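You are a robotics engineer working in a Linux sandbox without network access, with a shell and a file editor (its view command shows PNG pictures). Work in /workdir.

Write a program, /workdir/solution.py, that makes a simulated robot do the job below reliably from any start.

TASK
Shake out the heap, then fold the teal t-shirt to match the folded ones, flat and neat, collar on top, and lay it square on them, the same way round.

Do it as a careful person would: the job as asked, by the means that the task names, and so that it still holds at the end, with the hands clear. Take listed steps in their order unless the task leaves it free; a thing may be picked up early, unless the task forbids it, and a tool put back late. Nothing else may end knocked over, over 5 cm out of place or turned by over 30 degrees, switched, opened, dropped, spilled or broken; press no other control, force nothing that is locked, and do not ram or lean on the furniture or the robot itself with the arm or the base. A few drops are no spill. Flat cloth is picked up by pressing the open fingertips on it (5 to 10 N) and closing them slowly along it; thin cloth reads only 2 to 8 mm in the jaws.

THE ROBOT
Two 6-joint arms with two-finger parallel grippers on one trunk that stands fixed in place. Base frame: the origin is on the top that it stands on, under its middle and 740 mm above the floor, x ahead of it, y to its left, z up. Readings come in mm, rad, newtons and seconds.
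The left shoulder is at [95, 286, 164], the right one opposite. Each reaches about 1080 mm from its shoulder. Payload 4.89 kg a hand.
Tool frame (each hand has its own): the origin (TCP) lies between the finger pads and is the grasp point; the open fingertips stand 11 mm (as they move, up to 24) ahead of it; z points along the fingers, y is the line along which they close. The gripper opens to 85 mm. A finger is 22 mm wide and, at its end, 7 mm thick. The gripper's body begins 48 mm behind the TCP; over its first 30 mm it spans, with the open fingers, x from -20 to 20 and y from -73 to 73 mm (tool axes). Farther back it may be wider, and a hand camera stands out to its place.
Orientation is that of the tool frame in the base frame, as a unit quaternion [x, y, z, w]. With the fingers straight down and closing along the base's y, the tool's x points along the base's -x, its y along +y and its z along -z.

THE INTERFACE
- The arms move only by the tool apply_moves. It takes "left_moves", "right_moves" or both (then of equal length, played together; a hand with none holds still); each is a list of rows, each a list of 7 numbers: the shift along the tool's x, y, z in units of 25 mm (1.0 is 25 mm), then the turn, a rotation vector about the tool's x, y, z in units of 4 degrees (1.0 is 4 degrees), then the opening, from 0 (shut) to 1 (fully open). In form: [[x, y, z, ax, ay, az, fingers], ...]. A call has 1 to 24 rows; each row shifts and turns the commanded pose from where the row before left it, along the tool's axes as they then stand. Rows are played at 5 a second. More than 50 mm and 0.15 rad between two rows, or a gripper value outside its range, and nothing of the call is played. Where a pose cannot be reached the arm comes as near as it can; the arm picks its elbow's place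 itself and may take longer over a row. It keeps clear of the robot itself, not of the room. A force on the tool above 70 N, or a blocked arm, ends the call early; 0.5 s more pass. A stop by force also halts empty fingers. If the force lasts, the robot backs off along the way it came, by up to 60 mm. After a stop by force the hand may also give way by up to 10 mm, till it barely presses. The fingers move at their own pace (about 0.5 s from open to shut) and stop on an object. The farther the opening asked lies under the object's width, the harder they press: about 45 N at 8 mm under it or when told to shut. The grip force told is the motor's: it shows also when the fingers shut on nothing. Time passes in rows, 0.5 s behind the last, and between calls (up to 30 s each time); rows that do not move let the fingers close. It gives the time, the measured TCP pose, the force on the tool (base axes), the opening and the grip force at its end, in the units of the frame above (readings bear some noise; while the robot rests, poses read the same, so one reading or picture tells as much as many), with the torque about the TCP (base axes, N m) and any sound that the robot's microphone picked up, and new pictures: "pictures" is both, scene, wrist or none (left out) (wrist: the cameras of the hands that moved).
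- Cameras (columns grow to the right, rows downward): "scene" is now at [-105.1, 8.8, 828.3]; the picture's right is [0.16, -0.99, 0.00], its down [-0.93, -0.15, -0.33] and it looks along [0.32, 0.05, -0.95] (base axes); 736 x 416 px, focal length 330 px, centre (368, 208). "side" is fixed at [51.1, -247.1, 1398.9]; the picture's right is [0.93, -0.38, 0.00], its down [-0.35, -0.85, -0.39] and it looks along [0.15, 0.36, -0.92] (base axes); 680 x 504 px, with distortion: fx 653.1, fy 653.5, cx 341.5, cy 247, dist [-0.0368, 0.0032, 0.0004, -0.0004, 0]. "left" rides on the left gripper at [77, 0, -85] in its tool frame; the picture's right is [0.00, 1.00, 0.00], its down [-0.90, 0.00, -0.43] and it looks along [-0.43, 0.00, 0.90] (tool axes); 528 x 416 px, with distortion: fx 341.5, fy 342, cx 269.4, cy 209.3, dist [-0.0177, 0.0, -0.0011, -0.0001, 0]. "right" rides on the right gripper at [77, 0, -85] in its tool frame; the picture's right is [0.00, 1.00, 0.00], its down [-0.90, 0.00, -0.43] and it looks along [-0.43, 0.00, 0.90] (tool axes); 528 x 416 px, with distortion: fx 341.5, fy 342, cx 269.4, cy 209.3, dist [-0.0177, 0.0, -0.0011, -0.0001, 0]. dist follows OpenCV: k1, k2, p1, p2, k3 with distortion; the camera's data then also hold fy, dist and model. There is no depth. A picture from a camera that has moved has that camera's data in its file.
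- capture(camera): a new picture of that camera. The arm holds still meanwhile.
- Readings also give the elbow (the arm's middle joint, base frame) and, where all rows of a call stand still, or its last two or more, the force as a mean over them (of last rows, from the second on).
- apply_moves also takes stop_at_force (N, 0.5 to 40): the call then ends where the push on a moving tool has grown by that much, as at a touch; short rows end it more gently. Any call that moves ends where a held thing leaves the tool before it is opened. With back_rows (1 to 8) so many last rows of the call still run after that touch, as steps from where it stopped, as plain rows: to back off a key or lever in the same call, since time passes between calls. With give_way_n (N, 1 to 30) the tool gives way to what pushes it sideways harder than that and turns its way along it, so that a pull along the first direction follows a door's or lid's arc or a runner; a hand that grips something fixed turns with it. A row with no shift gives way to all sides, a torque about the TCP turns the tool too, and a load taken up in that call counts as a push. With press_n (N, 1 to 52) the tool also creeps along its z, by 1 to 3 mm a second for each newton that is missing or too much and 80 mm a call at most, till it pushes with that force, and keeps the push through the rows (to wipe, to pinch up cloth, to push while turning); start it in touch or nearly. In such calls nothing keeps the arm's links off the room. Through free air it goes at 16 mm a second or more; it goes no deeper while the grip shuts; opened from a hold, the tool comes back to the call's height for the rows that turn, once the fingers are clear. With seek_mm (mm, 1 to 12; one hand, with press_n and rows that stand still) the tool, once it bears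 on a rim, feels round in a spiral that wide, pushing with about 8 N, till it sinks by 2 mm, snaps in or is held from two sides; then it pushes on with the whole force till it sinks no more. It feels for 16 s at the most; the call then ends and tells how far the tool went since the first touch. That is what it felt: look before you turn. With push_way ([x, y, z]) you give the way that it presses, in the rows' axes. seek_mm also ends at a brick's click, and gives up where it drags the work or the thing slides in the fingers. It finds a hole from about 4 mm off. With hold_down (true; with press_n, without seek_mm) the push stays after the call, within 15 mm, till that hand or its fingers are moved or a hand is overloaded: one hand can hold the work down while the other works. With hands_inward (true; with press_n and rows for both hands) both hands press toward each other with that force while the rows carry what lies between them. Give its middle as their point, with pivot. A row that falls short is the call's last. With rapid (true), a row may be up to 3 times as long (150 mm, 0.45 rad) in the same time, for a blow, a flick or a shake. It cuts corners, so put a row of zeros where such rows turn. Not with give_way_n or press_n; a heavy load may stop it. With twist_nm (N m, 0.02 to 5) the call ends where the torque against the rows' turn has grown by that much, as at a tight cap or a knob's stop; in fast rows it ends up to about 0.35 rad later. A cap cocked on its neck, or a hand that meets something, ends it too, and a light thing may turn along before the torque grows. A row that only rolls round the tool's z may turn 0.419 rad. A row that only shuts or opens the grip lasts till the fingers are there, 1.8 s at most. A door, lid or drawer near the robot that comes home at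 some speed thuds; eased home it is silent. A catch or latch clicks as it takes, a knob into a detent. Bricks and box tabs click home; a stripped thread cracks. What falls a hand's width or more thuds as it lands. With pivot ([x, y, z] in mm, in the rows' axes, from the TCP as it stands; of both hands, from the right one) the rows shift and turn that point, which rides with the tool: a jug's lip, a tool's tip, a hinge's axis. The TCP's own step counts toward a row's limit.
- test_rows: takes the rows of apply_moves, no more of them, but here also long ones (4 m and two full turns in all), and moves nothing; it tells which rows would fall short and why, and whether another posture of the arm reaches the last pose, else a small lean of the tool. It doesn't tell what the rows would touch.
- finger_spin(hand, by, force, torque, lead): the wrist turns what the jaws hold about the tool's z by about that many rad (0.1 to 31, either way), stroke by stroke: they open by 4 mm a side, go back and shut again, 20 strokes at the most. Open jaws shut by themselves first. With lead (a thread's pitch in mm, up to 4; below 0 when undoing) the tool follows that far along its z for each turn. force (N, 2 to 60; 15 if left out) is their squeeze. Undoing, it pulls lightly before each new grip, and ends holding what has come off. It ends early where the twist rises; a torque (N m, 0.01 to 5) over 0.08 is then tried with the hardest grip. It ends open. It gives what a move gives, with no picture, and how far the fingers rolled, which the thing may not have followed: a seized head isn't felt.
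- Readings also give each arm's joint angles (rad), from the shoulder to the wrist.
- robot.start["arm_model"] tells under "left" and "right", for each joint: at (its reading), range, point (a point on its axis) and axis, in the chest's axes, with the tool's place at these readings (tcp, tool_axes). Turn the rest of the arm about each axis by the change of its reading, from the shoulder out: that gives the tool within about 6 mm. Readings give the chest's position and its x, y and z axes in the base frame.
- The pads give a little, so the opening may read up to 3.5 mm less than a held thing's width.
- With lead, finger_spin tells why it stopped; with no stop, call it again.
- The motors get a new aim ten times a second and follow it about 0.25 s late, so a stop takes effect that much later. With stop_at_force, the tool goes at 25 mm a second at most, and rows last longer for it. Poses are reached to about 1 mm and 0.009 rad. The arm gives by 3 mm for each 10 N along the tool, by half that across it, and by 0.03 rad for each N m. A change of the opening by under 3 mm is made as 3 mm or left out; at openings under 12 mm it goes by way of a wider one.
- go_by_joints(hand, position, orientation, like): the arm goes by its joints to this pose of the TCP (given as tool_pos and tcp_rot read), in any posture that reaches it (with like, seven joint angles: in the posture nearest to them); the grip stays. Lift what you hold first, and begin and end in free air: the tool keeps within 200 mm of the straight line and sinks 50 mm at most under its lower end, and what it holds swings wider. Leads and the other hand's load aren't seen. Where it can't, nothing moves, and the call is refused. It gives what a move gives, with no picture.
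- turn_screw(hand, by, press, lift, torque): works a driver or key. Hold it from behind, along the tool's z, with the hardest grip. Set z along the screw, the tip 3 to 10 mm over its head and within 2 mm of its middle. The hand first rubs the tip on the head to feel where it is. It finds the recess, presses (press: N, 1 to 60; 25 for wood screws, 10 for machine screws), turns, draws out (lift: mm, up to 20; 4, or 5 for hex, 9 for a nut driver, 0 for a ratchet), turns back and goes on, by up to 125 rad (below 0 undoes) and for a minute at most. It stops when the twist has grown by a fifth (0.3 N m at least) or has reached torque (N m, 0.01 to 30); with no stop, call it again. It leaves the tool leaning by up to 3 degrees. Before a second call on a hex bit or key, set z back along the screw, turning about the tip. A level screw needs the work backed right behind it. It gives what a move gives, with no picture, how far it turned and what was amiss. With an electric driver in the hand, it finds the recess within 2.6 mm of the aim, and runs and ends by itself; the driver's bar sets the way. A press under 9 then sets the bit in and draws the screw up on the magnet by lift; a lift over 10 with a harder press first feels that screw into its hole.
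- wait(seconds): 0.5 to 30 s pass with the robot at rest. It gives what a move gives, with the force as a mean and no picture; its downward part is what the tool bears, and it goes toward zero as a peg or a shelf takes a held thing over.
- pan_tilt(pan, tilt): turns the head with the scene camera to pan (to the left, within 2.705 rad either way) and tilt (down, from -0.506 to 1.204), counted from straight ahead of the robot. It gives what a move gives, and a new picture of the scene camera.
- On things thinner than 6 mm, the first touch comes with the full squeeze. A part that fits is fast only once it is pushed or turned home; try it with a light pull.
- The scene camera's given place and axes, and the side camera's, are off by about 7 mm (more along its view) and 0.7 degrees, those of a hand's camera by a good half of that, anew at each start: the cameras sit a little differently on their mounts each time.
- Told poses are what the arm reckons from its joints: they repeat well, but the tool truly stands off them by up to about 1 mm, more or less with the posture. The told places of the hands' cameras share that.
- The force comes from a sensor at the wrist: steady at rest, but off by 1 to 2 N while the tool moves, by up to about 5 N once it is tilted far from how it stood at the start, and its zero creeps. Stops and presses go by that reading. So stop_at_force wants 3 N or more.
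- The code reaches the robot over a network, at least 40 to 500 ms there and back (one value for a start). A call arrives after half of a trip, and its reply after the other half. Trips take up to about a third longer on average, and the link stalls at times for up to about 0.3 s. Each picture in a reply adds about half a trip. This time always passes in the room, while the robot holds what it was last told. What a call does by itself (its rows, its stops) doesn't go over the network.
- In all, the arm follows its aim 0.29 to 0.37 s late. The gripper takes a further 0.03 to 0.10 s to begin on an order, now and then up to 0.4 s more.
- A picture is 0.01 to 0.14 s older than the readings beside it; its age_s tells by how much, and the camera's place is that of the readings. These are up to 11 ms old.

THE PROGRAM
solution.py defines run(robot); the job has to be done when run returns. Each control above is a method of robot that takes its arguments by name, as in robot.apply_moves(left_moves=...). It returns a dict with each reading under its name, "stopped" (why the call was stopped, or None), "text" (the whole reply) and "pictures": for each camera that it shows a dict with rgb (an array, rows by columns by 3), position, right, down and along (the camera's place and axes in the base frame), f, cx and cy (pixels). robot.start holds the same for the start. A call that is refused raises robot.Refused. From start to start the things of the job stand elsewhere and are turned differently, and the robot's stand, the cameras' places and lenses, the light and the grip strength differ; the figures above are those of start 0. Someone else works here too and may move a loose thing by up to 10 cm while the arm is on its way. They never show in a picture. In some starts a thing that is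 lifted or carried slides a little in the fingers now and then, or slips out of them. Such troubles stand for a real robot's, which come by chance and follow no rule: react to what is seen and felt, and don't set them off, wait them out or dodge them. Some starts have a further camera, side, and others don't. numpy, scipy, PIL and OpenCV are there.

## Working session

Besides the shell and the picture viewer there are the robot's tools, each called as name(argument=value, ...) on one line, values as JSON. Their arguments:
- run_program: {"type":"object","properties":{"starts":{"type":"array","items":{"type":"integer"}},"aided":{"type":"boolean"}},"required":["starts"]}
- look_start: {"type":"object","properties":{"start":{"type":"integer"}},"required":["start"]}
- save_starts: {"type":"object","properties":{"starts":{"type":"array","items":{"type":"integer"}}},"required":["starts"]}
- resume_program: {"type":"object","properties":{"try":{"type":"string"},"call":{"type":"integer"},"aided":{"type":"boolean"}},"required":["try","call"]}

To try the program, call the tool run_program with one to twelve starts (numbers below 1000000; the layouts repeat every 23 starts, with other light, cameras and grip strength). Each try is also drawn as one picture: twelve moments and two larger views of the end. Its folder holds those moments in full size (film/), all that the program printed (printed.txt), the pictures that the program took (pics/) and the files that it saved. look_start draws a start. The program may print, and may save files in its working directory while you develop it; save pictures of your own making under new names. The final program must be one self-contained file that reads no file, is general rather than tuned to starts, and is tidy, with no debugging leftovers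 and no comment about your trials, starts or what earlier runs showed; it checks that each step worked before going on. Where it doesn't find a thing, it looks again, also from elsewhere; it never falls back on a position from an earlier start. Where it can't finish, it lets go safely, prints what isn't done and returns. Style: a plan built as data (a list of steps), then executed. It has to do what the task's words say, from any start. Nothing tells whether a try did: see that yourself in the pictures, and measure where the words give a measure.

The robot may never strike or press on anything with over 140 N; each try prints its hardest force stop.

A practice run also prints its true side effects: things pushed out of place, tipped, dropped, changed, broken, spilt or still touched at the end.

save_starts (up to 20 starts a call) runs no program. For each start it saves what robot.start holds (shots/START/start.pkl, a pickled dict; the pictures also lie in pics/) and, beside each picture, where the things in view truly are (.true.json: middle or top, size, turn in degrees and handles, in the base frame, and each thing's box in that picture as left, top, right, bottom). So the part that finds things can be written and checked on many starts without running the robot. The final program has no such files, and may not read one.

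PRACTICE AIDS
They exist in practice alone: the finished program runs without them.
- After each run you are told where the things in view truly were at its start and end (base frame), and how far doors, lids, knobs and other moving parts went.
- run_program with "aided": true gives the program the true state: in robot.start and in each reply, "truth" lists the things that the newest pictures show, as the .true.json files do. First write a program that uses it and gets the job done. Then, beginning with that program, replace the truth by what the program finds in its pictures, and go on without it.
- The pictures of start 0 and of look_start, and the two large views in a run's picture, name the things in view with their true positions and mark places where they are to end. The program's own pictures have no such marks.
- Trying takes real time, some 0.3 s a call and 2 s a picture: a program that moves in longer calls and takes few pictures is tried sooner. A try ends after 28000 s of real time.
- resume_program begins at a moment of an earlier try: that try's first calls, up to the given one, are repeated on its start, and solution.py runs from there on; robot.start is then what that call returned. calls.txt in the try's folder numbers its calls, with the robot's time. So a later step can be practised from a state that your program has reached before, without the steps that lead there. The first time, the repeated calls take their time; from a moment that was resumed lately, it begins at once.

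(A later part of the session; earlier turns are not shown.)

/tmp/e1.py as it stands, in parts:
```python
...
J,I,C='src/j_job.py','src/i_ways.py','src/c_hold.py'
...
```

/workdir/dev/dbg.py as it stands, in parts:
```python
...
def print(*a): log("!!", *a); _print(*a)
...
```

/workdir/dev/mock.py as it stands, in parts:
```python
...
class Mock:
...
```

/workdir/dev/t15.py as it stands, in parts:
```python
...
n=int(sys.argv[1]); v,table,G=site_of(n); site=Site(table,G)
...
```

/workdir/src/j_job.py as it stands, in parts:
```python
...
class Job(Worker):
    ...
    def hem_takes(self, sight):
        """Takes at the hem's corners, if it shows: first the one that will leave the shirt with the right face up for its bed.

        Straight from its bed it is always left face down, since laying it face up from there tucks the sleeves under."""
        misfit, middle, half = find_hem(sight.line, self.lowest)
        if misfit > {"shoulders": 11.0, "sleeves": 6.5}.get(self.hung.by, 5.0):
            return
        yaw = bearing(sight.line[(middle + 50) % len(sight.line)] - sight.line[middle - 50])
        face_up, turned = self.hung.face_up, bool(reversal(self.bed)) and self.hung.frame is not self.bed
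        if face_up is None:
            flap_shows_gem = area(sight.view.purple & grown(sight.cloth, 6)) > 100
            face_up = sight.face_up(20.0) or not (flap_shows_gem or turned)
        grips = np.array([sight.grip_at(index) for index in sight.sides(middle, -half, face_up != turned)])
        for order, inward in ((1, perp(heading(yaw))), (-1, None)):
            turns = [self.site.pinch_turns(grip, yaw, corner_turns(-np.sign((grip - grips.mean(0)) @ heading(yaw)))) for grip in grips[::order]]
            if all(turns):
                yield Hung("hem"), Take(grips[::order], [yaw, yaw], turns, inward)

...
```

```bash
cd /workdir; sed -i 's/Straight from its bed it is always left face down, since laying it face up from there tucks the sleeves under\./Straight from its bed that is face down, since laying it face up from there would tuck the sleeves under./' src/j_job.py; cat src/[a-y]_*.py > solution.py; python3 -m py_compile solution.py && cp solution.py dev/final_031.py
cat > /tmp/m3.py <<'E'
import sys,time; sys.argv=['x']; __name__='m'
exec(open('/workdir/dev/mock.py').read())
G=runpy.run_path('/workdir/solution.py'); t0=time.time(); M=Mock(12); J=G['Job']
flat,neat,left=J.flatness,J.neatness,{'flat':7,'neat':1}
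def flatness(self,sight):
    r=flat(self,sight); left['flat']-=1
    return r if left['flat']<0 else (r[0],r[1],30.,*r[3:])
def neatness(self):
    r=neat(self); left['neat']-=1; print('most_out',self.most_out)
    return r if left['neat']<0 else (*r[:4],14.)
J.flatness,J.neatness=flatness,neatness
G['run'](M); print('done',round(time.time()-t0),round(M.st['clock']))
E
(OMP_NUM_THREADS=1 UP=1 timeout 420 python3 -u dev/mock.py 6 > /tmp/m6.log 2>&1 &); OMP_NUM_THREADS=1 UP=0 timeout 200 python3 -u /tmp/m3.py
echo ---; grep -n "open(\|pickle\|truth\|imwrite\|TODO\|debug\|start [0-9]\|trial\|BACKWARD" solution.py; grep -n "print(" solution.py | grep -v find_print; grep -n "^import\|^from\|^TIME_LIMIT" solution.py; python3 - <<'E'
import ast,re
s=open('/workdir/solution.py').read(); t=ast.parse(s)
names=[n.name for n in ast.walk(t) if isinstance(n,(ast.FunctionDef,ast.ClassDef))]+[x.id for n in t.body if isinstance(n,ast.Assign) for g in n.targets for x in ast.walk(g) if isinstance(x,ast.Name)]
print('unused',[n for n in set(names) if len(re.findall(r'\b'+n+r'\b',s))<2])
E
cat /tmp/m6.log
```

```text
check that it lies flat: the shirt does not lie flat and face down
check that it lies flat: the shirt does not lie flat and face down
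check that it lies flat: the shirt does not lie flat and face down
check that it lies flat: the shirt does not lie flat and face down
check that it lies flat: the shirt does not lie flat and face down
check that it lies flat: the shirt does not lie flat and face down
spread it out: the shirt keeps landing badly
check that it lies flat: the shirt does not lie flat and face down
most_out 13.0
check it on the pile: the shirt does not lie neatly on the pile
most_out 14.0
done 37 571
---
486:    trials = []
499:            trials.append((sum(extra + least for extra, least, _ in pair), sum(extra for extra, _, _ in pair),
501:    trials.sort(key=lambda trial: trial[0])
504:        for least, extra, found in trials[:count]:
1940:            print(f"{step.name}: {trouble}")
1955:        print("Not done: " + "; ".join(names[index:]))
7:import collections
8:import contextlib
9:import itertools
11:import cv2
12:import numpy as np
13:from scipy import ndimage, optimize
14:from scipy.spatial.transform import Rotation
1928:TIME_LIMIT, TIME_TO_REFOLD, MOST_TROUBLES = 4000.0, 1000.0, 120
unused ['__call__']
```

```bash
for i in $(seq 1 80); do pgrep -f "dev/mock.py 6" >/dev/null || break; grep -q "==" /tmp/m6.log && break; sleep 5; done; cat /tmp/m6.log; cd /workdir; cmp solution.py dev/final_031.py && echo same
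```

```text
== 6 clock 161 cpu 164
same
```

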